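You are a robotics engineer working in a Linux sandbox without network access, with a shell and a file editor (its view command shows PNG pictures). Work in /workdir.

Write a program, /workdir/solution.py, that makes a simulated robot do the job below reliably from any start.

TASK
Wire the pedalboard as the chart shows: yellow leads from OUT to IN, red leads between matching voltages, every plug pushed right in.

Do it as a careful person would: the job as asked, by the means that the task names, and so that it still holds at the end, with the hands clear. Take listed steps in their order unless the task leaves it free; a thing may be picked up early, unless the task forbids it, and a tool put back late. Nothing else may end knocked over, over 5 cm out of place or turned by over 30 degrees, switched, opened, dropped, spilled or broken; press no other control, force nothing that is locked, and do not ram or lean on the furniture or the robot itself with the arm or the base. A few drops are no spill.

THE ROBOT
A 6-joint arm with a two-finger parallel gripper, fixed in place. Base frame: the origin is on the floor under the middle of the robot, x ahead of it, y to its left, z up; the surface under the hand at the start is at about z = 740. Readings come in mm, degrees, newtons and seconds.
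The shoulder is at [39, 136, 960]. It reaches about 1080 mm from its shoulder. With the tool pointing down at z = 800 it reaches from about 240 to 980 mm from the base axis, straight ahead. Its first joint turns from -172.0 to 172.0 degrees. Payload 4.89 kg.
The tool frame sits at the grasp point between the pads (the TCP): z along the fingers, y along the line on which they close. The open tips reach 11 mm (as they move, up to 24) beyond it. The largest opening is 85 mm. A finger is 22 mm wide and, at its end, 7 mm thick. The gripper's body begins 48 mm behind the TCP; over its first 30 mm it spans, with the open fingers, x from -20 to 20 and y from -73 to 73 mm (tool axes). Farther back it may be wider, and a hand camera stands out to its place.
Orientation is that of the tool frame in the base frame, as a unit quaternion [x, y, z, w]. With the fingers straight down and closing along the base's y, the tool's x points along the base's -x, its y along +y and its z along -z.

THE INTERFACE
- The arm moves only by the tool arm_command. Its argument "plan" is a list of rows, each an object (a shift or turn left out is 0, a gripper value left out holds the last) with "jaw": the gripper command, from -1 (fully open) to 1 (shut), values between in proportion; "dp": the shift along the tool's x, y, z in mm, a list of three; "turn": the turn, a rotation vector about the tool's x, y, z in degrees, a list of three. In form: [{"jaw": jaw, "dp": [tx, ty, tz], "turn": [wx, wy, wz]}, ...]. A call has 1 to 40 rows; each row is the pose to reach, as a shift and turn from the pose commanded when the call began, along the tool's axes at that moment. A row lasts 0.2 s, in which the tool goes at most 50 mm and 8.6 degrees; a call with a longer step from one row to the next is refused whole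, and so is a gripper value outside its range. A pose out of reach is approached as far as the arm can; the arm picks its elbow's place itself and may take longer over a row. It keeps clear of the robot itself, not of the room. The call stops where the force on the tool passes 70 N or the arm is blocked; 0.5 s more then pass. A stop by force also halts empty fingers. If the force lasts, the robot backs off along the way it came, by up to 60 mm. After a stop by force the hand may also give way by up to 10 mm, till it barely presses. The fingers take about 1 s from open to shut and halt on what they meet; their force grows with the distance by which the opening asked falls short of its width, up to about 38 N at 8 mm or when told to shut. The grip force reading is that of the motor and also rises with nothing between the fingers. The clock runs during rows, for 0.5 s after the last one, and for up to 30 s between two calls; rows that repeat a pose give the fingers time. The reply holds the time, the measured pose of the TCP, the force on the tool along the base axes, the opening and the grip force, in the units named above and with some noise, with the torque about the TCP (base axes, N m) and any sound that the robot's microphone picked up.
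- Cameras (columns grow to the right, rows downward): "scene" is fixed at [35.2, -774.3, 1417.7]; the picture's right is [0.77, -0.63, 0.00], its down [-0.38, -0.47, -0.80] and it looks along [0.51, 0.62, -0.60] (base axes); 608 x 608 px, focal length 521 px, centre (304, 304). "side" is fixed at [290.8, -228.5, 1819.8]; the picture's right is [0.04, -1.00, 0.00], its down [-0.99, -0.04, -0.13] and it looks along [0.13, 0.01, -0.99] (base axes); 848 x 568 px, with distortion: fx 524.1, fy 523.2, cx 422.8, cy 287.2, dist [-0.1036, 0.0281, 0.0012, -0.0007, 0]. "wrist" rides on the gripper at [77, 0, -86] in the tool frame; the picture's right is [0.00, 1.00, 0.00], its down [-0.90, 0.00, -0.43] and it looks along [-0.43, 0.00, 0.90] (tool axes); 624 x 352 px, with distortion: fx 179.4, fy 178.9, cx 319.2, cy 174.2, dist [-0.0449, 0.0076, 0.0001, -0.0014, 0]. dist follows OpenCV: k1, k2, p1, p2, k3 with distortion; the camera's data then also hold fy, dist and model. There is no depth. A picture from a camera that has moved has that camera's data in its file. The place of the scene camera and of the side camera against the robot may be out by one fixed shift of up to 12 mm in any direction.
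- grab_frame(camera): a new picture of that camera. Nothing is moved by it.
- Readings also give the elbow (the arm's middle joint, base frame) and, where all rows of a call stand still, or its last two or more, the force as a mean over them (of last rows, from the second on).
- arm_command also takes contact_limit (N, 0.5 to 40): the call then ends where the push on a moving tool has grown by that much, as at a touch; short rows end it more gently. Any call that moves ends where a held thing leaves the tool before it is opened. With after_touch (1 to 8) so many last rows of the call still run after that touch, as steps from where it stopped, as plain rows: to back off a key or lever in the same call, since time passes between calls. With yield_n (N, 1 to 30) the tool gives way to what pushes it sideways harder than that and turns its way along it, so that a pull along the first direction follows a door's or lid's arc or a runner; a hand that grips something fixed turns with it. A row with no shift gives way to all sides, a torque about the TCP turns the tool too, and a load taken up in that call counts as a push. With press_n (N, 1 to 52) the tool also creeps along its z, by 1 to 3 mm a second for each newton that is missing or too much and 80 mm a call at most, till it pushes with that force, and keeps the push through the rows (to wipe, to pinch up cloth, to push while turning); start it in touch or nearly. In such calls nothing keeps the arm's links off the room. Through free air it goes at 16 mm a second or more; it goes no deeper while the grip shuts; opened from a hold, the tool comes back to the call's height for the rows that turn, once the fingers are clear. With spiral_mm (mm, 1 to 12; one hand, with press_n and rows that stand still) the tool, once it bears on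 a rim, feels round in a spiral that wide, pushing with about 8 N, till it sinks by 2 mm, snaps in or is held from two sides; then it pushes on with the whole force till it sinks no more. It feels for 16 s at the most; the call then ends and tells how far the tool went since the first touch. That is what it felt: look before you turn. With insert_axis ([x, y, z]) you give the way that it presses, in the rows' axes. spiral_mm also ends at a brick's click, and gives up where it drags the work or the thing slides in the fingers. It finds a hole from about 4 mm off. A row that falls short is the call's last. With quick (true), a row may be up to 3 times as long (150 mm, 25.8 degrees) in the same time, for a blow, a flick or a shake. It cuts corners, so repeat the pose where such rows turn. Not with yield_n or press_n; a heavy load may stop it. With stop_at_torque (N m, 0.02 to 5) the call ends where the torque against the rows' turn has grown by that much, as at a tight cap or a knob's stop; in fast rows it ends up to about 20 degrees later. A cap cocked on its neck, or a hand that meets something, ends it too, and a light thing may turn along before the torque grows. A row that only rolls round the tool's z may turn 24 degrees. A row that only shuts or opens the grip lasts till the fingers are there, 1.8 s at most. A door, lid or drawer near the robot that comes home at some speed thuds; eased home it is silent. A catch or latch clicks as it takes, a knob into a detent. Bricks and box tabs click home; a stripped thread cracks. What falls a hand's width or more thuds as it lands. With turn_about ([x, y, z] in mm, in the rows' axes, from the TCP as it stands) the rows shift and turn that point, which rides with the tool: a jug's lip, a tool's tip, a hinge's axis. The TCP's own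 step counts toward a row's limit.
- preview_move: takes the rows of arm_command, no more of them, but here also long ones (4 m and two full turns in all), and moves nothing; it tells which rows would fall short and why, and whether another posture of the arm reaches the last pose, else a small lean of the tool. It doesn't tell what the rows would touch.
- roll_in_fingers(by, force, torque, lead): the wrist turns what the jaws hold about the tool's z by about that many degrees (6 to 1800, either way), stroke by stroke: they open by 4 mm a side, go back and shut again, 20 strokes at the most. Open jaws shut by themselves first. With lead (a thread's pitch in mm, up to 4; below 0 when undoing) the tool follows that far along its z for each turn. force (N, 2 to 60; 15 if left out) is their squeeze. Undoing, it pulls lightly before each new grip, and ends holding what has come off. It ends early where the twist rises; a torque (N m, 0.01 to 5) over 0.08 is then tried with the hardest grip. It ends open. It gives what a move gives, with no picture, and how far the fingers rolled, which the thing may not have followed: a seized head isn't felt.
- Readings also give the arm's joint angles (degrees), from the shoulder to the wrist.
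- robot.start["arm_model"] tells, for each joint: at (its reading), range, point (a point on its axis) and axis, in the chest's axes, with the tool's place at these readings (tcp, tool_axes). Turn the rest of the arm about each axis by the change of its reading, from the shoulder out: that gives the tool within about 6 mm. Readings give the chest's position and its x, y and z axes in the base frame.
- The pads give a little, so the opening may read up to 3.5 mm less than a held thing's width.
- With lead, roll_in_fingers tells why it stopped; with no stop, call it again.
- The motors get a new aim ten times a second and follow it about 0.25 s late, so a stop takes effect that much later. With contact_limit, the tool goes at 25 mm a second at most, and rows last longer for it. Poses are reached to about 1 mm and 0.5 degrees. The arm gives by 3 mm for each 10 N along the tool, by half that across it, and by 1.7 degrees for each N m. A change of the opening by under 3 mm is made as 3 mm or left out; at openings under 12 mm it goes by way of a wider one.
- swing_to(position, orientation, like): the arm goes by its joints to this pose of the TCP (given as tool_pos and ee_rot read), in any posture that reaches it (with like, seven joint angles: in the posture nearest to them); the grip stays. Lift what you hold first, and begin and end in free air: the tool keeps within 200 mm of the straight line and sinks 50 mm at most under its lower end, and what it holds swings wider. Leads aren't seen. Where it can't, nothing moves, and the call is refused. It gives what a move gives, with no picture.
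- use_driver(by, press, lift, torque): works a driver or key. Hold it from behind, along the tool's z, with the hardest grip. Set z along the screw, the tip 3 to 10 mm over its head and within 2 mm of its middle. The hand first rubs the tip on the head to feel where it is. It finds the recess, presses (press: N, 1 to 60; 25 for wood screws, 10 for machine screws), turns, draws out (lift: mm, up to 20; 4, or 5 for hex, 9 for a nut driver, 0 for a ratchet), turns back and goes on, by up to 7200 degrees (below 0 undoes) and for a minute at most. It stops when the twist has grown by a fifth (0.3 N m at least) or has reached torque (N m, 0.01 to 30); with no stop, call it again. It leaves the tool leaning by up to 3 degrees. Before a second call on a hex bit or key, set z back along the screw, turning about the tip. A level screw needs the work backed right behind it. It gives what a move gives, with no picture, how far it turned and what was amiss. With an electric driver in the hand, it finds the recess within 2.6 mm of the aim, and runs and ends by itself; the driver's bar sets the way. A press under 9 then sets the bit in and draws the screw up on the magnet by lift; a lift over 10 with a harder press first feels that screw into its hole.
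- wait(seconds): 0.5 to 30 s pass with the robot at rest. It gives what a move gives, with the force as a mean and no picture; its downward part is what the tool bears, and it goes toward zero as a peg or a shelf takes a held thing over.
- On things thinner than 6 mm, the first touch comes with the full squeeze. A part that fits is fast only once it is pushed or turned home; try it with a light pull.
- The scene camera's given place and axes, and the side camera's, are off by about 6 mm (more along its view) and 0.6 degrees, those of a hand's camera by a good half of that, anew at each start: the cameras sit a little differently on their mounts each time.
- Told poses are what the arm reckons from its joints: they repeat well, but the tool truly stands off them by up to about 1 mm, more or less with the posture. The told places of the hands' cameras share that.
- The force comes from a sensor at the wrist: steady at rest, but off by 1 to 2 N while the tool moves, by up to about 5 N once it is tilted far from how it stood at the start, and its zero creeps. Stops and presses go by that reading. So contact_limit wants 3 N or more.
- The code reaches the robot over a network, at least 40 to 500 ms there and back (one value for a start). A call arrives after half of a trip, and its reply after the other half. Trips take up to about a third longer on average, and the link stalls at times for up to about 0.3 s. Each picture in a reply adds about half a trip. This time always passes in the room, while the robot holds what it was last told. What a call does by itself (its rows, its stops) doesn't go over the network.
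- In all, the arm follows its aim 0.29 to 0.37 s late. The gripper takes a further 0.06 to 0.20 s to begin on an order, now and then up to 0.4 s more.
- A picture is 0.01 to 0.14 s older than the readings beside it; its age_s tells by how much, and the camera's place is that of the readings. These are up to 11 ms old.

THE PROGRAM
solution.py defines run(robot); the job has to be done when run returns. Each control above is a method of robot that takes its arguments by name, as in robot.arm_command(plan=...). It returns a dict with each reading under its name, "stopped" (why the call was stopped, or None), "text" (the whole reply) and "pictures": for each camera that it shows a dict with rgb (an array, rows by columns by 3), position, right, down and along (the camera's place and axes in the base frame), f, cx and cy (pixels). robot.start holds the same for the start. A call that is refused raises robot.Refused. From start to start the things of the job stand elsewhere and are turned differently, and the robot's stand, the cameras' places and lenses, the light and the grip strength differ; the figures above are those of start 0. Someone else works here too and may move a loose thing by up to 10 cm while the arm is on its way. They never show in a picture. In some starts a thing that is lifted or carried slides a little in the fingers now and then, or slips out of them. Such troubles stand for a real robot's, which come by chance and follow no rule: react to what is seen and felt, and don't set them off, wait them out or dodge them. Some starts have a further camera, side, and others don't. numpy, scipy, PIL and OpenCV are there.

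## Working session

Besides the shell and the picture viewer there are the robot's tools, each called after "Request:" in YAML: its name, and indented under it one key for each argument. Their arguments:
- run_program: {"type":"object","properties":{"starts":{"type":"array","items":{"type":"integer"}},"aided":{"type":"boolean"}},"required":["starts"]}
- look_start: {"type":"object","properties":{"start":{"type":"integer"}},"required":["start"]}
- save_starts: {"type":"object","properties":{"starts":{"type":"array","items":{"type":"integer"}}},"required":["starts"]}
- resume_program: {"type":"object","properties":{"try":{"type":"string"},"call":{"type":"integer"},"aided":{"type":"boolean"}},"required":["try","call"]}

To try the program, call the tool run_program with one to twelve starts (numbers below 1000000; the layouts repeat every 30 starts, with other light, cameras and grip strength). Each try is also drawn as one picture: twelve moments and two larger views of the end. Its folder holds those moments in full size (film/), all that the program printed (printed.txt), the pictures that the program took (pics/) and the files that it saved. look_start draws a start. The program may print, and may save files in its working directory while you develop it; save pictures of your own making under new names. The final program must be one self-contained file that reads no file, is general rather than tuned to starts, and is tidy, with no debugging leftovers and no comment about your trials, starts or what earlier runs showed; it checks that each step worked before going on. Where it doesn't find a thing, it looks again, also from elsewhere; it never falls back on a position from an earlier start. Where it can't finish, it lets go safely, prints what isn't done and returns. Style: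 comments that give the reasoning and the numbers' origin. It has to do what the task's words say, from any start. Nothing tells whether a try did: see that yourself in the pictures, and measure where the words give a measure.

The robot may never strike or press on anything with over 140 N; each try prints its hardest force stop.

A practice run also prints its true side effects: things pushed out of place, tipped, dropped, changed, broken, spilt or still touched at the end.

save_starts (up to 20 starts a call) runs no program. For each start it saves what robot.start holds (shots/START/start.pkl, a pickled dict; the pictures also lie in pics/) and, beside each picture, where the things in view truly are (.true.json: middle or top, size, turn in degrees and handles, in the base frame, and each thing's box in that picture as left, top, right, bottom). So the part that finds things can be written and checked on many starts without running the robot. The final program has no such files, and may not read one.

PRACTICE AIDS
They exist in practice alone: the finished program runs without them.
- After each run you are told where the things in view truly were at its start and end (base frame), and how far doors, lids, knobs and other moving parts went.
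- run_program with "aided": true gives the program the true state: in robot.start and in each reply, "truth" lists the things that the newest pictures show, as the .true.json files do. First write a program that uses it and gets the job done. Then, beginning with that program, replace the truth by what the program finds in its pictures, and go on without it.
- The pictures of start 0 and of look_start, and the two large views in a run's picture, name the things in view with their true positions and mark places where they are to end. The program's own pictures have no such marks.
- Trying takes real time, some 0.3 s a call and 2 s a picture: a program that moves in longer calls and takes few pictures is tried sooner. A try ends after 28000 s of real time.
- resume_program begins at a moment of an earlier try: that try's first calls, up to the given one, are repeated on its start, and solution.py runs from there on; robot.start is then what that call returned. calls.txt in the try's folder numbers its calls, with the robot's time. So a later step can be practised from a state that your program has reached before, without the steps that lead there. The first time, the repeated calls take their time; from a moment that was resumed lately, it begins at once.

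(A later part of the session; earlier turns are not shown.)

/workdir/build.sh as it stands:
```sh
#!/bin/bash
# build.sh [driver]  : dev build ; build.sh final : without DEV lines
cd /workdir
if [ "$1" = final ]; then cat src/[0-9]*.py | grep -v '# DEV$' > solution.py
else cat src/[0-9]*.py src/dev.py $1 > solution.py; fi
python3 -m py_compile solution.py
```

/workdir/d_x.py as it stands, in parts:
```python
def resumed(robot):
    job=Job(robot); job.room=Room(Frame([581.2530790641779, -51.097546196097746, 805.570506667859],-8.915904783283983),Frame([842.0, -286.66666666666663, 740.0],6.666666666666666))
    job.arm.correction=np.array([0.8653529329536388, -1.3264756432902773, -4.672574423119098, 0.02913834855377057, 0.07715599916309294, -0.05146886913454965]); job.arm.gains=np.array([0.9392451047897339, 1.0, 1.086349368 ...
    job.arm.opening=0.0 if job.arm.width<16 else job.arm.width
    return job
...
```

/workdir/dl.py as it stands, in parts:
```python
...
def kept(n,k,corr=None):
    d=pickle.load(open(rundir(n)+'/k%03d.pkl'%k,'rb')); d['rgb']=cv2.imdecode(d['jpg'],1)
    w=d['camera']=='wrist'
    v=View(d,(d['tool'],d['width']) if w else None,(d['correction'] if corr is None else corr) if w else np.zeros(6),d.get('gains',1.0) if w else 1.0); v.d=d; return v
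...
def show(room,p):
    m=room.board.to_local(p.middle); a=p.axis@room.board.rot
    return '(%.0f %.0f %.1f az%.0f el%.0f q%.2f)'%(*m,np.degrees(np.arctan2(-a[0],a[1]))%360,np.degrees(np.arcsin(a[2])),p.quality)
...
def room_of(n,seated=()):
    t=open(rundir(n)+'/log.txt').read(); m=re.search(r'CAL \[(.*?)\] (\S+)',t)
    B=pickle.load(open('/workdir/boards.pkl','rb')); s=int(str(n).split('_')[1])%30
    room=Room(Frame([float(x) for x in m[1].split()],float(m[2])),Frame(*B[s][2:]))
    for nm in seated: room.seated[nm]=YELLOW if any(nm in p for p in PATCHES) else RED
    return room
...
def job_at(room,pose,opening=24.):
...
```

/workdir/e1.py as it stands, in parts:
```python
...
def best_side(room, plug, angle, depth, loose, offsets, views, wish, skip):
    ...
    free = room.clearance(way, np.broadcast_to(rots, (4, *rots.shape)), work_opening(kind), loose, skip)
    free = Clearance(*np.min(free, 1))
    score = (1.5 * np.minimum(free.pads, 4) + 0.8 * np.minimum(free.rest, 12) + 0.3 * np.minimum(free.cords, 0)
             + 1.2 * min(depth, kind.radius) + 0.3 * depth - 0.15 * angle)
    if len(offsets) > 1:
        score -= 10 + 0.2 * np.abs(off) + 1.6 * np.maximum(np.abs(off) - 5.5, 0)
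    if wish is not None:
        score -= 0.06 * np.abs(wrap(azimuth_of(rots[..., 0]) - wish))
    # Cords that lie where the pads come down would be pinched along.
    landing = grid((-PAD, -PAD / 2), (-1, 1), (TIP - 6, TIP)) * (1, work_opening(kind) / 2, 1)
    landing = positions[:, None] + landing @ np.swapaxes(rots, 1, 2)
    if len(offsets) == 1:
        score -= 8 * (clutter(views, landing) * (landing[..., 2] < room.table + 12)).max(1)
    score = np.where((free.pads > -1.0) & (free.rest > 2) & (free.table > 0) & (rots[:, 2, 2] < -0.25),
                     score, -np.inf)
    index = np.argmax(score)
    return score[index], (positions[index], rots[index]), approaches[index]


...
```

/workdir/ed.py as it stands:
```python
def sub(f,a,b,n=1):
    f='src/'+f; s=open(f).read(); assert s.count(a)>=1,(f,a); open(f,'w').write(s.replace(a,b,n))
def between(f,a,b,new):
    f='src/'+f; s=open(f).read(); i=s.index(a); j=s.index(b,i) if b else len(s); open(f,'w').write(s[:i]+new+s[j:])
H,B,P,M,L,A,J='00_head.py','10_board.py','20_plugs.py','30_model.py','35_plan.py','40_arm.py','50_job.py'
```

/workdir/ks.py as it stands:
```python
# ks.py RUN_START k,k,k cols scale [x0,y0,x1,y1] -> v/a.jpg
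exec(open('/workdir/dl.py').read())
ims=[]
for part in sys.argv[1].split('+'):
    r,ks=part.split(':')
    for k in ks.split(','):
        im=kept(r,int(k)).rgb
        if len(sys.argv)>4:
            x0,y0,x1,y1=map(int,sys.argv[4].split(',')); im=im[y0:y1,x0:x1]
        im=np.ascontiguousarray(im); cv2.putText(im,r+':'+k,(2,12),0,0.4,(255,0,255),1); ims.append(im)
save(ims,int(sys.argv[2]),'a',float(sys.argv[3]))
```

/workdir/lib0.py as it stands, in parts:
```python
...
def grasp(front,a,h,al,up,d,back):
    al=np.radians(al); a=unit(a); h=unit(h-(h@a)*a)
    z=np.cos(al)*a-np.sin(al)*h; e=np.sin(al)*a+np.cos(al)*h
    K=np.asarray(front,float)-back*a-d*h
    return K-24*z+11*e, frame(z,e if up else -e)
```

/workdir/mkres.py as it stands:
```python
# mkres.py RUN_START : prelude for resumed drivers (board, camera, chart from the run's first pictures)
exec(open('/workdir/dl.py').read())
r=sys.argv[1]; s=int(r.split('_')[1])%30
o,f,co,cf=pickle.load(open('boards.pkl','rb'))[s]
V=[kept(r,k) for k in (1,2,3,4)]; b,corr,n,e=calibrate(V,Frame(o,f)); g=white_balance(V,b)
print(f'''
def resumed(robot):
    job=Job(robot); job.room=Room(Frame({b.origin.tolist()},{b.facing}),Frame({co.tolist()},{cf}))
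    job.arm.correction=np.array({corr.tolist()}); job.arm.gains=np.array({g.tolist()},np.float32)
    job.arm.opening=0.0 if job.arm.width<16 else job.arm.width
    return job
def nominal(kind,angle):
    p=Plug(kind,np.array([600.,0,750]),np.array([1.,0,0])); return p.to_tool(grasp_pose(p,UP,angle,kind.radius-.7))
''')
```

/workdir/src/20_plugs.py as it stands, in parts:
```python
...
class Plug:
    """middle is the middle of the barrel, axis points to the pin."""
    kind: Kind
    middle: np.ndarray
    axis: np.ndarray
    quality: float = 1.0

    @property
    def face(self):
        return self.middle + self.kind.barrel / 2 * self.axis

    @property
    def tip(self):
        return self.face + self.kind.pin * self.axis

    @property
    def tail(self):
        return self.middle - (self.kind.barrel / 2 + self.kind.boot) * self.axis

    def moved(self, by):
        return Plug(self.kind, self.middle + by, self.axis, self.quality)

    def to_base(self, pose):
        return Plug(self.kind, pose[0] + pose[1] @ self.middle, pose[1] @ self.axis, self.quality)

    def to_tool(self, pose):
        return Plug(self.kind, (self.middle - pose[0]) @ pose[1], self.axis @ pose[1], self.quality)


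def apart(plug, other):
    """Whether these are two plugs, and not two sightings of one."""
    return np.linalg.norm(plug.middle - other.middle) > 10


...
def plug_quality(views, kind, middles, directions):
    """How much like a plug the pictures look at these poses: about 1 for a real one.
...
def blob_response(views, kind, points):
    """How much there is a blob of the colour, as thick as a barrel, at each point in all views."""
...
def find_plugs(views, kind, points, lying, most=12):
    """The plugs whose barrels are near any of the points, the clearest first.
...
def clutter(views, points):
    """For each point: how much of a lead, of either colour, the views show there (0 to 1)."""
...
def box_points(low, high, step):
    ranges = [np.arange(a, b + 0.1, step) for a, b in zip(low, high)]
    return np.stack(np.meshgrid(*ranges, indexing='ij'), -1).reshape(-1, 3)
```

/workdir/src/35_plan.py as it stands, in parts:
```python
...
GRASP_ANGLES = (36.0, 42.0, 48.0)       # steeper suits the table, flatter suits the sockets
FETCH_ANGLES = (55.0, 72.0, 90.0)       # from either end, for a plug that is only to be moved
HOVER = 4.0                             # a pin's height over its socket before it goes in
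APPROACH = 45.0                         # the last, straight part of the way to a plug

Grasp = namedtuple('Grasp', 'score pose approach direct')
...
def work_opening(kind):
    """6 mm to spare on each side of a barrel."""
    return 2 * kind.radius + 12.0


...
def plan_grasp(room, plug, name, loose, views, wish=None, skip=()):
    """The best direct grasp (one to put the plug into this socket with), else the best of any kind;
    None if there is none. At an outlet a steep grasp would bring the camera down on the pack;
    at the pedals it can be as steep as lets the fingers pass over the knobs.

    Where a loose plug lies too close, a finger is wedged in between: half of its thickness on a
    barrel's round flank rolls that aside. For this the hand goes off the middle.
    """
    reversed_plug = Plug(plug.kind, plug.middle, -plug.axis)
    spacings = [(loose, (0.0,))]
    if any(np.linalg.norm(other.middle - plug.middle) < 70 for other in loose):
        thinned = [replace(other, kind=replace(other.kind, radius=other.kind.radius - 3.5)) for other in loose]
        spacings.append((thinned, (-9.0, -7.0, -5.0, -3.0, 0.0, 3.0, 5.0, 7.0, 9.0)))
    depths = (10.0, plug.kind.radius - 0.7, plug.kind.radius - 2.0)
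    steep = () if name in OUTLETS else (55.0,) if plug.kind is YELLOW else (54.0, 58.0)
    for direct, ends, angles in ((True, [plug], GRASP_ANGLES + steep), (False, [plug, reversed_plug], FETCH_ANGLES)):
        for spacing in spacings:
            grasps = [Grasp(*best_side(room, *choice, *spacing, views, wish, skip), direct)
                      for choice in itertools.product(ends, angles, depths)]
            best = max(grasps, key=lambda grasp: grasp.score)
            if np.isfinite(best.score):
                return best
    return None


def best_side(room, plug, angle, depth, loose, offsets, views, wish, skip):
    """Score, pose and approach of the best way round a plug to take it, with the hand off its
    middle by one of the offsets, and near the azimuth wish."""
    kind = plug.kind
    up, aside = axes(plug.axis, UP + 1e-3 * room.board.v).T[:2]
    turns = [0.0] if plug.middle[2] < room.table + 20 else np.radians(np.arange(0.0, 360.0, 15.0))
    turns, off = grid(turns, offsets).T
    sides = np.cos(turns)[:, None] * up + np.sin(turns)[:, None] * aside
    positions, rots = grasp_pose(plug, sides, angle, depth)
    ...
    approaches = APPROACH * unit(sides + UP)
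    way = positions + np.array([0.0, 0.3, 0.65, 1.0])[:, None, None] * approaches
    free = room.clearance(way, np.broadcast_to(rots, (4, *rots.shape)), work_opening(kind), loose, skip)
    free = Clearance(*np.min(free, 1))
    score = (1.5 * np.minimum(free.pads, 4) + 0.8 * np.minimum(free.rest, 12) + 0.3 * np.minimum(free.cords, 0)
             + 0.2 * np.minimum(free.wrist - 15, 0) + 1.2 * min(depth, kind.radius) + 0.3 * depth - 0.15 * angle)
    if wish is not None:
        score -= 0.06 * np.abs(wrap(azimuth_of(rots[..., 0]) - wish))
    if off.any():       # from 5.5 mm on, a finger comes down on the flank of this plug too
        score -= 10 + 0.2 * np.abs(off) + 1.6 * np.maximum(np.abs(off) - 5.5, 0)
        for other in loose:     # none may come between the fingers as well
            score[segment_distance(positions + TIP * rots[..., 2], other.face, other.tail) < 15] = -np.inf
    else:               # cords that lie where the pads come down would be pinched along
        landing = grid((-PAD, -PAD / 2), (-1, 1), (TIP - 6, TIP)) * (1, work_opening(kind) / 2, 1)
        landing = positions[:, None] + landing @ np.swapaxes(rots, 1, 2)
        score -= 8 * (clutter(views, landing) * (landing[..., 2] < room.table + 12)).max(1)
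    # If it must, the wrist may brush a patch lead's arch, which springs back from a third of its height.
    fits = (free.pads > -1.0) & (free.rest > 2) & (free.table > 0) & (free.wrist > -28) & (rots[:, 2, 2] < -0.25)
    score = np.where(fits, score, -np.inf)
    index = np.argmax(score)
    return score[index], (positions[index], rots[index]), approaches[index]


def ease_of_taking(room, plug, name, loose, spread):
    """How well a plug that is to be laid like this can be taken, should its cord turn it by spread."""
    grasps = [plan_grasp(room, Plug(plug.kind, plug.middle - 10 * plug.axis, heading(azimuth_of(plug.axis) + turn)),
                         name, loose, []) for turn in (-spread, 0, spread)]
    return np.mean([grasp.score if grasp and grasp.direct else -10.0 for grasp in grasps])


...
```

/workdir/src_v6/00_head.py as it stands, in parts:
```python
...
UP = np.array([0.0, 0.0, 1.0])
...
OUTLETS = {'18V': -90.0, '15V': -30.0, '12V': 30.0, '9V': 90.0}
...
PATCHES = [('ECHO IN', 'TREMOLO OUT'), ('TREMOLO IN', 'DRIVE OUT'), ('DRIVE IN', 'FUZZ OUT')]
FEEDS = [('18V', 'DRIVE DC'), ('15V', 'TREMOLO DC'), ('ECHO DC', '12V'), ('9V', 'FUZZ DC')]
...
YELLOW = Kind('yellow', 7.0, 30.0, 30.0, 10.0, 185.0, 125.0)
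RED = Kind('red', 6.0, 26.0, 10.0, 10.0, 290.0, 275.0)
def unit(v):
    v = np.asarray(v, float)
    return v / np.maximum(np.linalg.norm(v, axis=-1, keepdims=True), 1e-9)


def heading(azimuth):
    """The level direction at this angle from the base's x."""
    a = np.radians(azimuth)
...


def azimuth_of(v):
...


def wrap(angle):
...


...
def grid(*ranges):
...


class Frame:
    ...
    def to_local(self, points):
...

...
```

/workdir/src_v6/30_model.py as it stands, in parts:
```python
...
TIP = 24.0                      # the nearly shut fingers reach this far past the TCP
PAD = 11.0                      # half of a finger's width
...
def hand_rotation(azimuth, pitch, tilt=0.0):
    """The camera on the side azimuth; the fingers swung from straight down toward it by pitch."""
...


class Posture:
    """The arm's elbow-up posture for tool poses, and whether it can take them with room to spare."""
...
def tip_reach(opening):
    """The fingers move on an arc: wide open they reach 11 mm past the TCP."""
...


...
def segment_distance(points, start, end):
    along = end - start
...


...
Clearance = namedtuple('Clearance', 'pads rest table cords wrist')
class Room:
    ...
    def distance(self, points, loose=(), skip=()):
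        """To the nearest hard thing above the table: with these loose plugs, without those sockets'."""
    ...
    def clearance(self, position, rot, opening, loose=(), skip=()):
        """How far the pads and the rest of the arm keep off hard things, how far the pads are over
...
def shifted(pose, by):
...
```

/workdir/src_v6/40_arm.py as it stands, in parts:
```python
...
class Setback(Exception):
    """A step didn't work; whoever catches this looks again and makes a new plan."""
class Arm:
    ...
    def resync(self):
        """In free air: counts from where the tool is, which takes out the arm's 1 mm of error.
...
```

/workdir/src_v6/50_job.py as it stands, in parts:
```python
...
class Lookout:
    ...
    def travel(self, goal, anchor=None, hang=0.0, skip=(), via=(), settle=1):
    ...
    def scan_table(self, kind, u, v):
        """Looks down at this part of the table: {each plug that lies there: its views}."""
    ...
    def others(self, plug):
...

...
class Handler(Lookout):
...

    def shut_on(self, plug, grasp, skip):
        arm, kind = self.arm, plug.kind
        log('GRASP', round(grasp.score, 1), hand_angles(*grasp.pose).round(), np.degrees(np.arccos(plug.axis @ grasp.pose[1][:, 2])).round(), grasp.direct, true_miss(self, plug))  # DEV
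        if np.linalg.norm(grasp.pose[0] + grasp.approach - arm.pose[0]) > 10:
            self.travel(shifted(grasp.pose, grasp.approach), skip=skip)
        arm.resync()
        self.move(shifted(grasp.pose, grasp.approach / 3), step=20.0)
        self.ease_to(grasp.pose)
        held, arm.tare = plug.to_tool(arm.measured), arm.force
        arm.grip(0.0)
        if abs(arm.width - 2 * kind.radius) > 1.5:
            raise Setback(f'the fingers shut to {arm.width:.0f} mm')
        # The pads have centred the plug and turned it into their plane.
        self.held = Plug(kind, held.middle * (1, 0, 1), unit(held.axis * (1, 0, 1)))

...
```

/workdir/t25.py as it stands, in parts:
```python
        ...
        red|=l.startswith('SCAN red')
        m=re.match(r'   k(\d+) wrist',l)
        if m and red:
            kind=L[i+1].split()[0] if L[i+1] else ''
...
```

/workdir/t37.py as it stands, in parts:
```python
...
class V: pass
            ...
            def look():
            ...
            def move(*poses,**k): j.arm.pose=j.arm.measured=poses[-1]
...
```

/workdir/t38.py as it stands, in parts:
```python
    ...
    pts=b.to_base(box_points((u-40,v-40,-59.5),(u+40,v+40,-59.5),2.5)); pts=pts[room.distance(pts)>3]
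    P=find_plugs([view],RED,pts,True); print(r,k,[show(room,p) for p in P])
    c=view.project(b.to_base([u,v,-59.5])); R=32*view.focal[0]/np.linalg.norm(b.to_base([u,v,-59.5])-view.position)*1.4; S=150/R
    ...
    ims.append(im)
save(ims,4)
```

View /workdir/v/a.jpg

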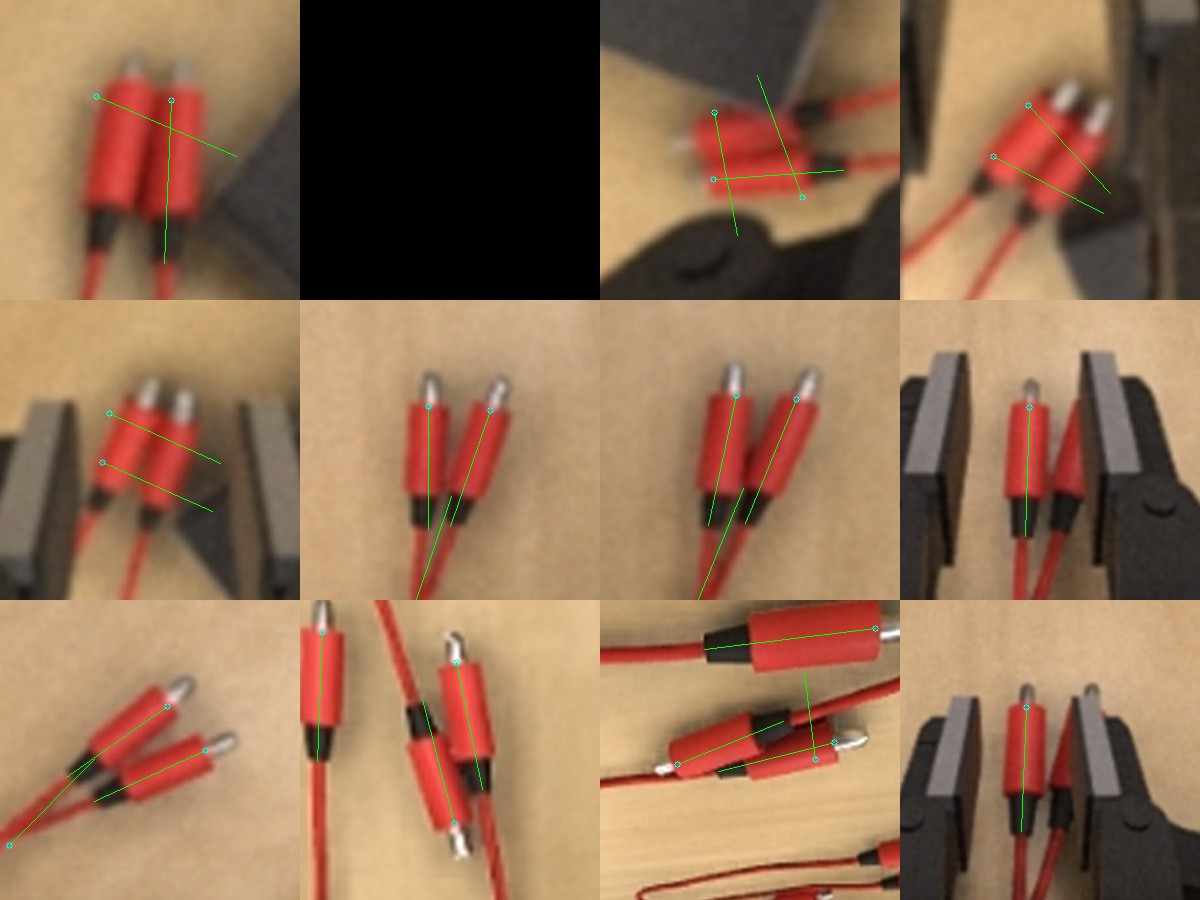

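```bash
cd /workdir; python3 - <<'E'
from ed import *
between(P,"    if lying:\n        directions, nudges","    return sorted(plugs, key=lambda p: -p.quality)",'''    if lying:       # the blob of two plugs that touch has its peak between them
        directions, nudges = heading(np.arange(0.0, 360.0, 10.0)), box_points((-8, -8, 0), (8, 8, 0), 2)
    else:
        index = np.arange(240) + 0.5        # evenly over the sphere, on a golden-angle spiral
        height = 1 - index / 120
        directions = heading(137.508 * index) * np.sqrt(1 - height ** 2)[:, None] + height[:, None] * UP
        nudges = np.concatenate([np.zeros((1, 3)), 3.5 * np.eye(3), -3.5 * np.eye(3)])
    response = blob_response(views, kind, points)
    points, response = points[response > 0.2], response[response > 0.2]
    plugs = []
    for _ in range(3 * most):
        if not len(points) or len(plugs) >= most:
            break
        peak = points[np.argmax(response)]
        middles, tried = np.broadcast_arrays((peak + nudges)[:, None], directions[None])
        scores = plug_quality(views, kind, middles, tried)
        for other in plugs:
            scores[segment_distance(middles, other.face, other.tail) < 1.5 * kind.radius] = 0.0
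        best = np.unravel_index(np.argmax(scores), scores.shape)
        spent = np.linalg.norm(points - peak, axis=1) < 11
        if scores[best] > 0.35:
            rough = Plug(kind, middles[best], tried[best], scores[best])
            plug = (fit_lying if lying else fit_free)(views, rough)
            if plug.quality < rough.quality - 0.04:     # its outline has run into a neighbour's
                plug = rough
            if plug.quality > 0.5 and all(apart(plug, other) for other in plugs):
                plugs.append(plug)
                spent = segment_distance(points, plug.face, plug.tail) < kind.radius + 3
        points, response = points[~spent], response[~spent]
''')
E
time python3 t38.py
```

```text
25_95 107 ['(-208 121 -59.5 az308 el0 q0.83)', '(-213 133 -59.5 az298 el0 q0.83)']
25_95 108 []
25_95 81 ['(-214 131 -59.5 az298 el0 q0.82)', '(-206 121 -59.5 az308 el0 q0.76)']
25_95 87 ['(-215 132 -59.5 az298 el0 q0.72)', '(-207 117 -59.5 az298 el0 q0.70)']
25_95 117 ['(-215 130 -59.5 az298 el0 q0.81)', '(-207 119 -59.5 az308 el0 q0.80)']
25_104 88 ['(-318 -123 -59.5 az257 el0 q0.93)', '(-321 -109 -59.5 az275 el0 q0.83)', '(-356 -112 -59.5 az77 el0 q0.53)']
25_104 89 ['(-318 -123 -59.5 az257 el0 q0.92)', '(-319 -108 -59.5 az267 el0 q0.88)', '(-353 -110 -59.5 az77 el0 q0.56)']
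25_104 91 ['(-321 -109 -59.5 az272 el0 q0.95)']
25_104 95 ['(-318 -123 -59.5 az257 el0 q0.94)', '(-319 -107 -59.5 az267 el0 q0.87)', '(-358 -110 -59.5 az97 el0 q0.51)']
25_60 97 ['(-309 78 -59.5 az264 el0 q1.03)', '(-317 37 -59.5 az280 el0 q0.97)', '(-336 44 -59.5 az110 el0 q0.88)']
25_60 98 ['(-308 79 -59.5 az265 el0 q1.05)', '(-339 45 -59.5 az110 el0 q0.91)', '(-317 37 -59.5 az280 el0 q0.77)']
25_104 92 ['(-320 -108 -59.5 az271 el0 q0.93)']
(900, 1200, 3)
real	0m1.140s
user	0m1.194s
sys	0m0.112s
```

View /workdir/v/a.jpg

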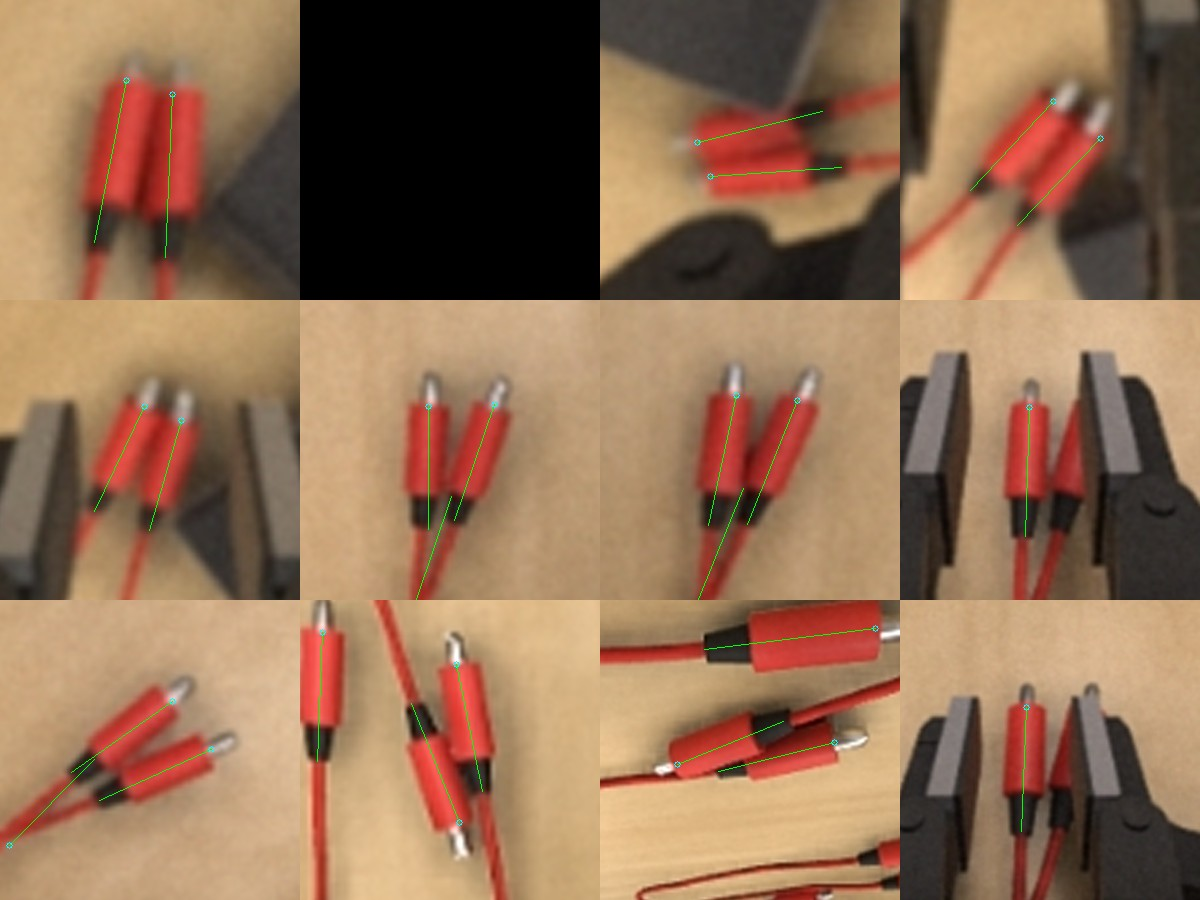

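```bash
cd /workdir; cat > t39.py <<'E'
exec(open('dl.py').read())
def log(*a): pass
n=0; worst=0
for d in sorted(glob.glob('runs/%s_*'%sys.argv[1])):
    r=sys.argv[1]+'_'+d.split('start')[1]; room=room_of(r); t=open(d+'/log.txt').read()
    if r=='025_81': t=t[:t.index('k089')]
    for m in list(re.finditer(r'k(\d+) wrist\nSCAN (\w+) (-?\d+) (-?\d+) (.*)',t))[:30]:
        view=kept(r,int(m[1])); kind=RED if m[2]=='red' else YELLOW
        j=job_at(room,None); j.look_down_at=lambda *a:view
        new=[p for p in j.scan_table(kind,int(m[3]),int(m[4]))]
        old=[[float(x) for x in o] for o in re.findall(r'\((-?\d+) (-?\d+) \S+ az(\d+) el0 q(\S+)\)',m[5])]; n+=1
        for p in new:
            l=room.board.to_local(p.middle); o=[o for o in old if np.hypot(o[0]-l[0],o[1]-l[1])<4 and o[3]>.65]
            if p.quality>.65 and not o: print(r,m[1],'new',kind.colour,show(room,p))
            elif o and abs(wrap(o[0][2]-azimuth_of(p.axis)+room.board.facing))>4: print(r,m[1],'turn',o,show(room,p))
        for o in old:
            if o[3]>.65 and not any(np.hypot(*(room.board.to_local(p.middle)[:2]-o[:2]))<4 and p.quality>.65 for p in new): print(r,m[1],'lost',o)
print(n)
E
python3 t39.py 025 | head -50; grep -n "k08[89]" -B1 runs/025_start104/log.txt | cut -c1-100; grep -E " 72[0-9]\.| 73[0-9]\.| 74[0-9]\." runs/025_start104/calls.txt | tr '\n' ';'; grep "k107" -B2 runs/025_start95/log.txt | cut -c1-100;
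```

```text
025_104 046 turn [[-321.0, -108.0, 276.0, 0.75]] (-319 -108 -59.5 az267 el0 q0.94)
025_104 046 new red (-249 145 -59.5 az267 el0 q0.76)
025_104 054 new red (-320 -126 -59.5 az247 el0 q0.84)
025_104 078 turn [[-321.0, -108.0, 275.0, 0.77]] (-319 -108 -59.5 az267 el0 q0.90)
025_104 088 new red (-319 -123 -59.5 az257 el0 q0.93)
025_104 089 new red (-318 -123 -59.5 az257 el0 q0.92)
025_104 089 new red (-319 -108 -59.5 az267 el0 q0.87)
025_104 095 turn [[-321.0, -121.0, 250.0, 0.66]] (-320 -122 -59.5 az257 el0 q0.95)
025_104 100 turn [[-320.0, -121.0, 252.0, 0.72]] (-320 -122 -59.5 az257 el0 q0.95)
025_104 105 turn [[-320.0, -124.0, 252.0, 0.73]] (-319 -123 -59.5 az257 el0 q0.95)
025_104 110 turn [[-320.0, -124.0, 251.0, 0.68]] (-319 -123 -59.5 az257 el0 q0.95)
025_104 115 turn [[-320.0, -124.0, 252.0, 0.72]] (-319 -123 -59.5 az257 el0 q0.95)
025_41 054 new red (-255 73 -59.5 az274 el0 q0.88)
025_56 059 new red (-292 4 -59.5 az242 el0 q1.00)
025_57 022 new yellow (330 128 -58.5 az102 el0 q0.84)
025_57 038 new yellow (333 127 -58.5 az112 el0 q0.78)
025_58 076 new red (-202 176 -59.5 az71 el0 q0.73)
025_58 087 new red (-394 78 -59.5 az21 el0 q0.70)
025_60 091 new red (-331 -116 -59.5 az290 el0 q0.91)
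025_60 097 turn [[-319.0, 37.0, 276.0, 0.74]] (-318 37 -59.5 az280 el0 q0.96)
025_60 097 turn [[-330.0, -113.0, 299.0, 0.68]] (-328 -115 -59.5 az290 el0 q0.91)
025_60 097 new red (-337 44 -59.5 az110 el0 q0.86)
025_60 102 turn [[-318.0, 34.0, 275.0, 0.73]] (-316 37 -59.5 az280 el0 q0.92)
025_60 102 turn [[-330.0, -116.0, 300.0, 0.68]] (-329 -115 -59.5 az290 el0 q0.92)
025_60 107 turn [[-319.0, 34.0, 276.0, 0.75]] (-316 37 -59.5 az280 el0 q0.94)
025_60 107 new red (-338 45 -59.5 az110 el0 q0.87)
025_60 113 turn [[-318.0, 34.0, 276.0, 0.77]] (-316 36 -59.5 az280 el0 q0.95)
025_60 113 new red (-329 -115 -59.5 az290 el0 q0.92)
025_60 118 turn [[-318.0, 37.0, 276.0, 0.77]] (-316 36 -59.5 az280 el0 q0.92)
025_60 123 turn [[-319.0, 37.0, 275.0, 0.71]] (-316 38 -59.5 az280 el0 q0.97)
025_60 123 new red (-338 45 -59.5 az110 el0 q0.84)
025_60 129 turn [[-318.0, 36.0, 275.0, 0.76]] (-316 37 -59.5 az280 el0 q0.98)
025_60 129 new red (-328 -114 -59.5 az290 el0 q0.90)
025_60 130 turn [[-318.0, 36.0, 276.0, 0.78]] (-316 37 -59.5 az280 el0 q0.91)
025_60 130 turn [[-330.0, -114.0, 298.0, 0.74]] (-331 -116 -59.5 az290 el0 q0.89)
025_60 130 turn [[-337.0, 43.0, 105.0, 0.69]] (-337 45 -59.5 az110 el0 q0.87)
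025_60 140 new red (-332 -117 -59.5 az290 el0 q0.88)
025_60 141 turn [[-330.0, -115.0, 298.0, 0.72]] (-331 -117 -59.5 az290 el0 q0.91)
025_76 056 turn [[-337.0, 65.0, 89.0, 0.8]] (-339 64 -59.5 az84 el0 q0.91)
025_76 063 new red (-347 -46 -59.5 az284 el0 q0.85)
025_76 063 new red (-383 -56 -59.5 az104 el0 q0.67)
025_84 077 new red (-324 -183 -59.5 az248 el0 q0.79)
025_95 081 new red (-214 131 -59.5 az298 el0 q0.80)
025_95 081 new red (-206 120 -59.5 az308 el0 q0.73)
025_95 082 new red (-214 131 -59.5 az298 el0 q0.83)
025_95 082 new red (-208 121 -59.5 az308 el0 q0.80)
025_95 087 new red (-216 131 -59.5 az298 el0 q0.77)
025_95 087 new red (-207 116 -59.5 az298 el0 q0.70)
025_95 107 new red (-208 121 -59.5 az308 el0 q0.83)
025_95 107 new red (-213 133 -59.5 az298 el0 q0.83)
634-   t744 (1.4/0.0) 10r  p [654.8, 228.3, 882.5] F [0.6, -0.3, 0.8] w 23.6 e1.0/0.18 
635:   k088 wrist
--
637-   t747 (2.5/0.6) 4r  p [767.2, 255.1, 882.5] F [0.3, -0.4, 0.2] w 23.6 e1.0/0.18 
638:   k089 wrist
401 721.0 s arm_command;402 722.2 s arm_command;403 723.2 s arm_command;404 725.1 s arm_command;405 726.4 s arm_command;406 726.4 s grab_frame;407 727.5 s arm_command;408 741.8 s arm_command;409 744.4 s arm_command;410 744.5 s grab_frame;411 746.6 s arm_command;412 746.6 s grab_frame;SCAN red -340 -40 []
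   t862 (2.8/0.5) 5r  p [805.6, 366.8, 882.5] F [0.1, -0.2, -0.1] w 23.5 e0.5/0.13 
   k107 wrist
```

```bash
cd /workdir; sed -e "s/^for r,k,u,v in .*/for r,k,u,v in (('25_104',46,-249,145),('25_41',54,-255,73),('25_56',59,-292,4),('25_57',22,330,128),('25_57',38,333,127),('25_58',76,-202,176),('25_58',87,-394,78),('25_76',63,-365,-50),('25_84',77,-324,-183),('25_76',56,-337,65)):/" -e 's/P=find_plugs(\[view\],RED/P=find_plugs([view],RED if u<0 else YELLOW/' -e 's/save(ims,4)/save(ims,5)/' t38.py > t38b.py; python3 t38b.py; grep -E " 86[0-4]\." runs/025_start95/calls.txt | tr '\n' ';'
```

```text
25_104 46 ['(-248 145 -59.5 az267 el0 q0.79)']
25_41 54 ['(-273 28 -59.5 az236 el0 q0.93)', '(-253 73 -59.5 az274 el0 q0.84)']
25_56 59 ['(-275 40 -59.5 az250 el0 q1.05)', '(-295 4 -59.5 az242 el0 q0.94)']
25_57 22 ['(331 130 -59.5 az104 el0 q0.85)', '(335 86 -59.5 az112 el0 q0.61)']
25_57 38 ['(342 89 -59.5 az104 el0 q1.00)', '(332 127 -59.5 az112 el0 q0.85)']
25_58 76 ['(-183 214 -59.5 az248 el0 q1.03)', '(-202 176 -59.5 az61 el0 q0.73)']
25_58 87 ['(-393 79 -59.5 az31 el0 q0.76)']
25_76 63 ['(-357 -5 -59.5 az284 el0 q0.97)', '(-346 -45 -59.5 az284 el0 q0.88)', '(-382 -57 -59.5 az114 el0 q0.68)', '(-394 -17 -59.5 az114 el0 q0.52)']
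25_84 77 ['(-303 -149 -59.5 az244 el0 q1.04)', '(-325 -183 -59.5 az248 el0 q0.70)']
25_76 56 ['(-339 65 -59.5 az84 el0 q0.94)']
(600, 1500, 3)
435 861.5 s arm_command;436 861.7 s grab_frame;437 864.5 s arm_command;438 864.6 s grab_frame;
```

View /workdir/v/a.jpg

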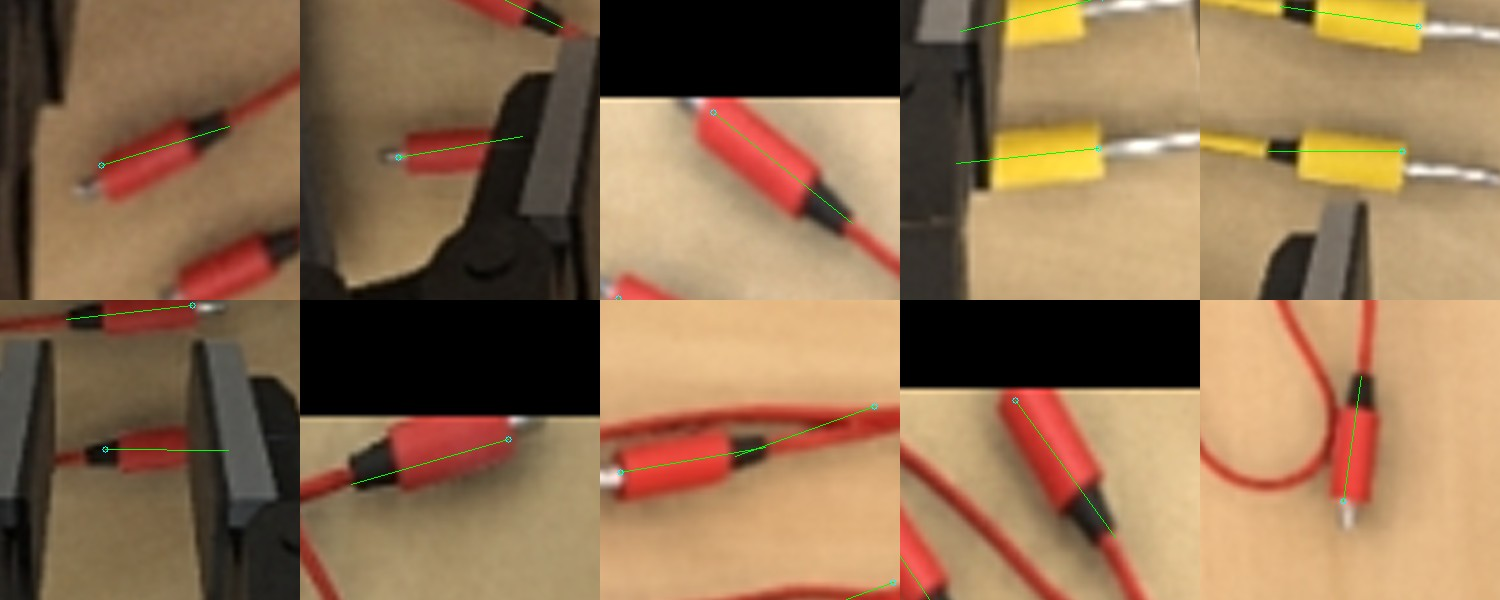

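```bash
cd /workdir; python3 - <<'E'
from ed import *
sub(P,'''    @property
    def tail(self):
''','''    @property
    def boot(self):
        return self.middle - (self.kind.barrel + self.kind.boot) / 2 * self.axis

    @property
    def tail(self):
''')
sub(P,'''    return np.linalg.norm(plug.middle - other.middle) > 10
''','''    return np.linalg.norm(plug.middle - other.middle) > 10 and np.linalg.norm(plug.boot - other.boot) > 5
''')
# planner: no wedge, rolling instead
between(L,"    Where a loose plug lies too close, a finger is wedged","def best_side",'''    Where a loose plug lies close, the hand may go off the middle, to get a finger in between.
    """
    reversed_plug = Plug(plug.kind, plug.middle, -plug.axis)
    crowded = any(np.linalg.norm(other.middle - plug.middle) < 70 for other in loose)
    depths = (10.0, plug.kind.radius - 0.7, plug.kind.radius - 2.0)
    steep = () if name in OUTLETS else (55.0,) if plug.kind is YELLOW else (54.0, 58.0)
    for direct, ends, angles in ((True, [plug], GRASP_ANGLES + steep), (False, [plug, reversed_plug], FETCH_ANGLES)):
        for offsets in [(0.0,), (-4.5, -2.5, 2.5, 4.5)][:1 + crowded]:
            grasps = [Grasp(*best_side(room, *choice, loose, offsets, views, wish, skip), direct)
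                      for choice in itertools.product(ends, angles, depths)]
            best = max(grasps, key=lambda grasp: grasp.score)
            if np.isfinite(best.score):
                return best
    return None


''')
between(L,"    if off.any():       # from 5.5 mm on","    # If it must, the wrist",'''    # Cords that lie where the pads come down would be pinched along.
    landing = grid((-PAD, -PAD / 2), (-1, 1), (TIP - 6, TIP)) * (1, work_opening(kind) / 2, 1)
    landing = positions[:, None] + landing @ np.swapaxes(rots, 1, 2)
    score -= 8 * (clutter(views, landing) * (landing[..., 2] < room.table + 12)).max(1) + 1.5 * np.abs(off)
''')
sub(L,'''def ease_of_taking(''','''def plan_rolling(room, plug, loose):
    """For a plug that lies too close to something for a finger: the pose with one fingertip just
    over its barrel, and the way to roll it; None if there is no room on either side."""
    aside, plans = unit(np.cross(plug.axis, UP)), []
    for away, facing in itertools.product((aside, -aside), (plug.axis, -plug.axis)):
        # The hind finger, 7 mm thick, ends 1 mm short of the barrel's top line.
        pose = (plug.middle + (ROLLING / 2 - 1) * away + (plug.kind.radius + 2 + tip_reach(ROLLING)) * UP,
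                hand_rotation(azimuth_of(facing), 0.0))
        positions = pose[0] + np.array([0, 12, 24])[:, None] * away
        free = Clearance(*np.min(room.clearance(positions, np.stack([pose[1]] * 3), ROLLING), 1))
        ahead = room.distance(plug.middle + grid((12, 22, 32), (-10, 0, 10)) @ [away, plug.axis], loose).min()
        if ahead > 0 and min(free.pads, free.rest - 12, free.wrist) > 0:
            plans.append((min(ahead, 12) - abs(Posture(*pose).roll) / 100, len(plans), pose, away))
    return max(plans)[2:] if plans else None


def ease_of_taking(''')
sub(L,"APPROACH = 45.0 ","ROLLING = 30.0                          # the opening at which one finger alone bears on a plug\nAPPROACH = 45.0 ")
sub(J,'''    def shut_on(self, plug, grasp, skip):''','''    def roll_aside(self, plug):
        """Makes room for the fingers beside a plug. A finger that is pushed down between two
        barrels would jam, so it rolls this one away by its top first, then goes into the gap and
        pushes it farther."""
        arm, room = self.arm, self.room
        plan = plan_rolling(room, plug, self.others(plug))
        if plan is None:
            raise Setback('no room to take the plug')
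        pose, away = plan
        arm.opening = ROLLING
        self.travel(shifted(pose, 30 * UP))
        near = find_plugs([arm.look()], plug.kind, plug.middle + box_points((-12, -12, 0), (12, 12, 0), 2.0), True, 2)
        miss = min([other.middle - plug.middle for other in near], key=np.linalg.norm, default=np.full(3, 99.0))
        log('ROLL', show(room, plug), [show(room, p) for p in near], (away @ room.board.rot).round(1))  # DEV
        if np.linalg.norm(miss) > 8:
            raise Setback('the plug is not where it was')
        for start, stroke in ((0, 14), (2, 20)):
            over = shifted(pose, miss + start * away)
            arm.resync()
            self.move(over, step=10.0, settle=1)
            self.move(*[over] * 6, shifted(over, stroke * away), step=3.0, settle=1, press_n=4.0)
            arm.look()  # DEV
            self.move(shifted(over, stroke * away + 10 * UP), step=10.0)

    def shut_on(self, plug, grasp, skip):''')
E
for r in 104 95; do python3 mkres.py 25_$r > pre$r.py; done
cat > d_roll.py <<'E'
def run(robot):
    job=resumed(robot); arm=job.arm; room=job.room; b=room.board
    for p in PATCHES+FEEDS[:3]:
        for n in p: room.seated[n]=YELLOW if p in PATCHES else RED
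    found=[p for p in job.scan_table(RED,*PLACE) if p.quality>.65]; job.loose=found
    plug=next(p for p in found if plan_rolling(room,p,job.others(p)))
    job.roll_aside(plug)
    job.scan_table(RED,*PLACE); robot.wait(seconds=10); job.scan_table(RED,*PLACE)
E
(cat pre104.py; echo "PLACE=(-320,-115)"; cat d_roll.py) > d_x.py; ./build.sh d_x.py
```

```text
(no output)
```

Request:
resume_program:
  try: "025_start104"
  call: 410

```text
start 104: the program ran to its end; ended at 777 s after 19 calls; force stops 0; side effects: none; picture: runs/028_start104/film.png
truly, at the start (base frame, mm): yellow patch lead middle [624.0, -540.0, 744.0]; yellow patch plug middle [601.0, -460.0, 747.0], turned 22.0 degrees; yellow patch plug middle [643.0, -459.0, 747.0], turned 165.0 degrees; yellow patch lead middle [713.0, -524.0, 744.0]; yellow patch plug middle [704.0, -442.0, 747.0], turned 12.0 degrees; yellow patch plug middle [745.0, -448.0, 747.0], turned 155.0 degrees; yellow patch lead middle [802.0, -522.0, 744.0]; yellow patch plug middle [825.0, -442.0, 747.0], turned -11.0 degrees; yellow patch plug middle [861.0, -464.0, 747.0], turned 132.0 degrees; red power lead middle [637.0, 216.0, 742.0]; red power plug middle [589.0, 133.0, 746.0], turned -3.0 degrees; red power plug middle [628.0, 120.0, 746.0], turned 152.0 degrees; red power lead middle [713.0, 269.0, 744.0]; red power plug middle [679.0, 181.0, 747.0], turned -178.0 degrees; red power plug middle [696.0, 180.0, 746.0], turned 175.0 degrees; red power lead middle [745.0, 249.0, 745.0]
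truly, at the end (base frame, mm): yellow patch lead middle [783.0, -47.0, 891.0]; yellow patch plug middle [776.0, -69.0, 811.0], turned 0.0 degrees; yellow patch plug middle [781.0, -25.0, 811.0], turned -1.0 degrees; yellow patch lead middle [766.0, -152.0, 889.0]; yellow patch plug middle [763.0, -175.0, 811.0], turned 0.0 degrees; yellow patch plug middle [768.0, -129.0, 811.0], turned 0.0 degrees; yellow patch lead middle [757.0, -256.0, 891.0]; yellow patch plug middle [750.0, -279.0, 811.0], turned 10.0 degrees; yellow patch plug middle [755.0, -234.0, 811.0], turned 0.0 degrees; red power lead middle [828.0, -88.0, 873.0]; red power plug middle [838.0, -191.0, 819.0], turned -129.0 degrees; red power plug middle [785.0, 5.0, 819.0], turned 178.0 degrees; red power lead middle [711.0, 269.0, 744.0]; red power plug middle [679.0, 181.0, 747.0], turned -92.0 degrees; red power plug middle [694.0, 179.0, 746.0], turned 177.0 degrees; red power lead middle [786.0, -112.0, 846.0]
```

```bash
cd /workdir; cat runs/028_start104/log.txt | sed 's/([0-9.]*\/[0-9.]*) //' | cut -c1-200; python3 ks.py 28_104:2,3,4,6 2 2.0 170,90,470,280
```

```text
   t746 2r  p [690.4, 244.4, 883.5] F [0.4, -0.3, 0.6] w 23.6 e0.9/0.34 
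   k001 wrist
SCAN red -320 -115 ['(-318 -123 -59.5 az257 el0 q0.95)', '(-321 -109 -59.5 az274 el0 q0.83)']
   t748 5r  p [667.9, 183.5, 807.9] F [0.2, 0.0, 0.5] w 29.6 e0.4/0.40 
   k002 wrist
ROLL (-318 -123 -59.5 az257 el0 q0.95) ['(-320 -124 -59.5 az257 el0 q0.94)'] [-0.2 -1.   0. ]
   t750 5r  p [667.9, 185.8, 777.1] F [-0.2, -0.6, 0.5] w 29.6 e0.6/0.40 
   t753 12r {'press_n': 4.0} p [654.9, 190.9, 774.7] F [1.2, 0.6, 3.8] w 30.0 e0.0/0.00 
   k003 wrist
   t754 2r  p [654.1, 189.4, 785.7] F [0.2, -0.4, 0.0] w 29.6 e2.1/0.64 
   t756 3r  p [654.1, 189.5, 785.8] F [0.3, -0.2, -0.3] w 29.6 e2.0/0.64 
RESYNC [-0.5 -0.8 -1.8]
   t757 3r  p [666.1, 186.6, 777.5] F [0.2, -0.3, 0.6] w 29.6 e0.4/0.38 
   t760 14r {'press_n': 4.0} p [647.2, 193.2, 772.7] F [0.7, -0.4, -0.3] w 29.6 e0.0/0.00 
   k004 wrist
   t761 2r  p [646.9, 193.2, 787.9] F [0.4, -0.4, -0.1] w 29.6 e0.4/0.42 
   t763 3r  p [646.9, 193.2, 787.7] F [0.4, -0.4, -0.2] w 29.6 e0.3/0.42 
RESYNC [-0.2  0.2  0.1]
   t764 4r  p [707.0, 241.8, 883.5] F [1.2, -0.7, 0.4] w 29.6 e0.8/0.25 
   k005 wrist
SCAN red -320 -115 ['(-319 -126 -59.5 az257 el0 q0.90)', '(-319 -110 -59.5 az267 el0 q0.86)']
   t776 2r  p [706.5, 242.5, 882.4] F [1.1, -0.8, 0.5] w 29.6 e0.9/0.19 
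   k006 wrist
SCAN red -320 -115 ['(-319 -126 -59.5 az257 el0 q0.91)', '(-319 -110 -59.5 az267 el0 q0.86)']
(760, 1200, 3)
```

View /workdir/v/a.jpg

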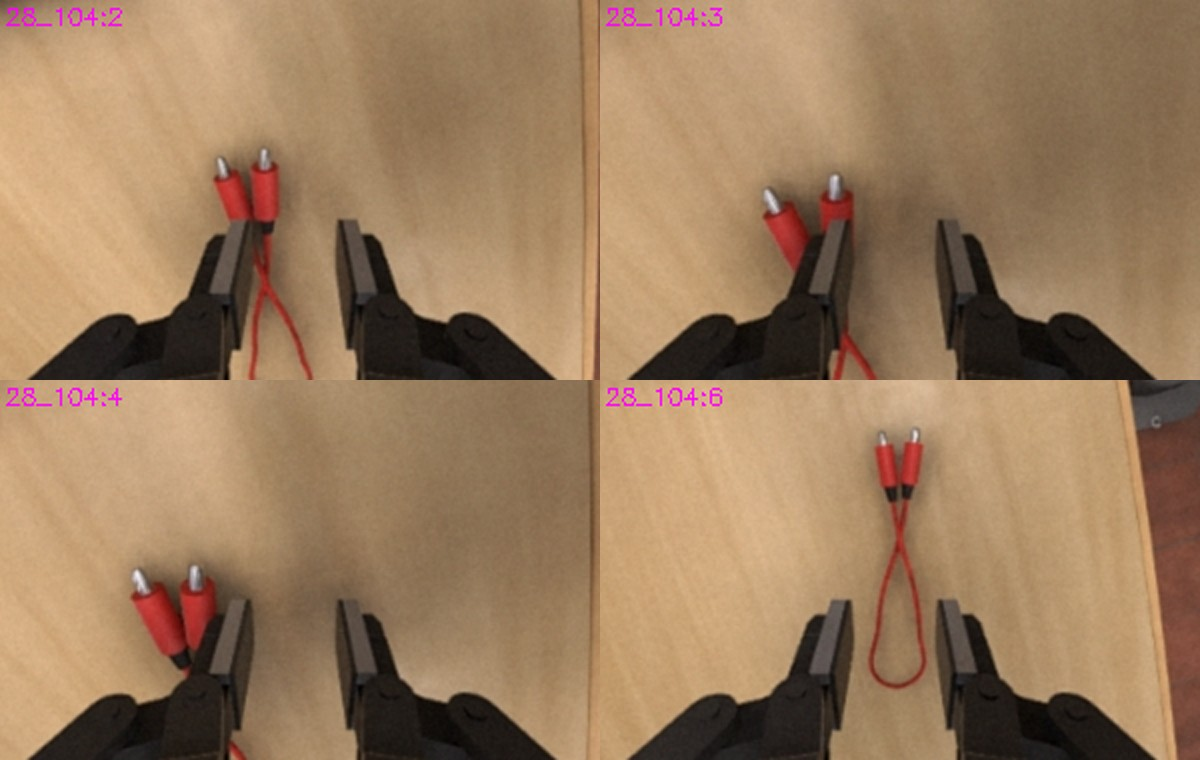

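```bash
cd /workdir; python3 - <<'E'
from ed import *
between(L,"def plan_rolling(","def ease_of_taking(",'''def plan_sliding(room, plug, loose):
    """For a plug that lies too close to something for a finger: the pose with one fingertip just
    over its barrel, and the shift that slides it out lengthwise; None if there is no room for that."""
    aside, plans = unit(np.cross(plug.axis, UP)), []
    for side, facing, way in itertools.product((aside, -aside), (plug.axis, -plug.axis), (1, -1)):
        pose = (plug.middle + (SLIDING / 2 + 3.5) * side + (plug.kind.radius + 2 + tip_reach(SLIDING)) * UP,
                hand_rotation(azimuth_of(facing), 0.0))
        shifts = np.linspace(0, 1, 4)[:, None] * way * (plug.kind.barrel + 22) * plug.axis
        free = Clearance(*np.min(room.clearance(pose[0] + shifts, np.stack([pose[1]] * 4), SLIDING, loose), 1))
        ahead = room.distance(np.concatenate([plug.tip + shifts, plug.middle + shifts])).min()
        if min(ahead - plug.kind.radius, free.pads, free.rest - 8, free.wrist) > 0:
            # Pulled by its head, it leaves its neighbour's cord behind too. The idle finger is best outside.
            outside = min(room.distance(plug.middle[None] + (SLIDING + 7) * side, loose)[0], 10)
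            plans.append((20 * way + outside - abs(Posture(*pose).roll) / 100, len(plans), pose, shifts[-1]))
    return max(plans)[2:] if plans else None


''')
sub(L,"ROLLING = 30.0 ","SLIDING = 26.0 ")
between(J,"    def roll_aside(","    def shut_on(",'''    def slide_out(self, plug):
        """Makes room for the fingers beside a plug, by sliding it lengthwise under one fingertip.

        A finger that is pushed down between two barrels jams, and a plug that is rolled aside
        is rolled back by its cord.
        """
        arm, room = self.arm, self.room
        plan = plan_sliding(room, plug, self.others(plug))
        if plan is None:
            raise Setback('no room to take the plug')
        pose, shift = plan
        arm.opening = SLIDING
        self.travel(shifted(pose, 50 * UP))
        near = find_plugs([arm.look()], plug.kind, plug.middle + box_points((-12, -12, 0), (12, 12, 0), 2.0), True, 2)
        miss = min([other.middle - plug.middle for other in near], key=np.linalg.norm, default=np.full(3, 99.0))
        log('SLIDE', show(room, plug), [show(room, p) for p in near], (shift @ room.board.rot).round(1))  # DEV
        if np.linalg.norm(miss) > 8:
            raise Setback('the plug is not where it was')
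        over = shifted(pose, miss)
        arm.resync()
        self.move(shifted(over, 10 * UP), over, step=10.0, settle=1)
        self.move(*[over] * 6, shifted(over, shift), step=4.0, settle=1, press_n=4.0)
        arm.look()  # DEV
        self.move(shifted(over, shift + 40 * UP), step=10.0)

''')
E
sed -i 's/plan_rolling/plan_sliding/; s/roll_aside/slide_out/' d_roll.py
(cat pre104.py; echo "PLACE=(-320,-115)"; cat d_roll.py) > d_x.py; ./build.sh d_x.py
```

```text
(no output)
```

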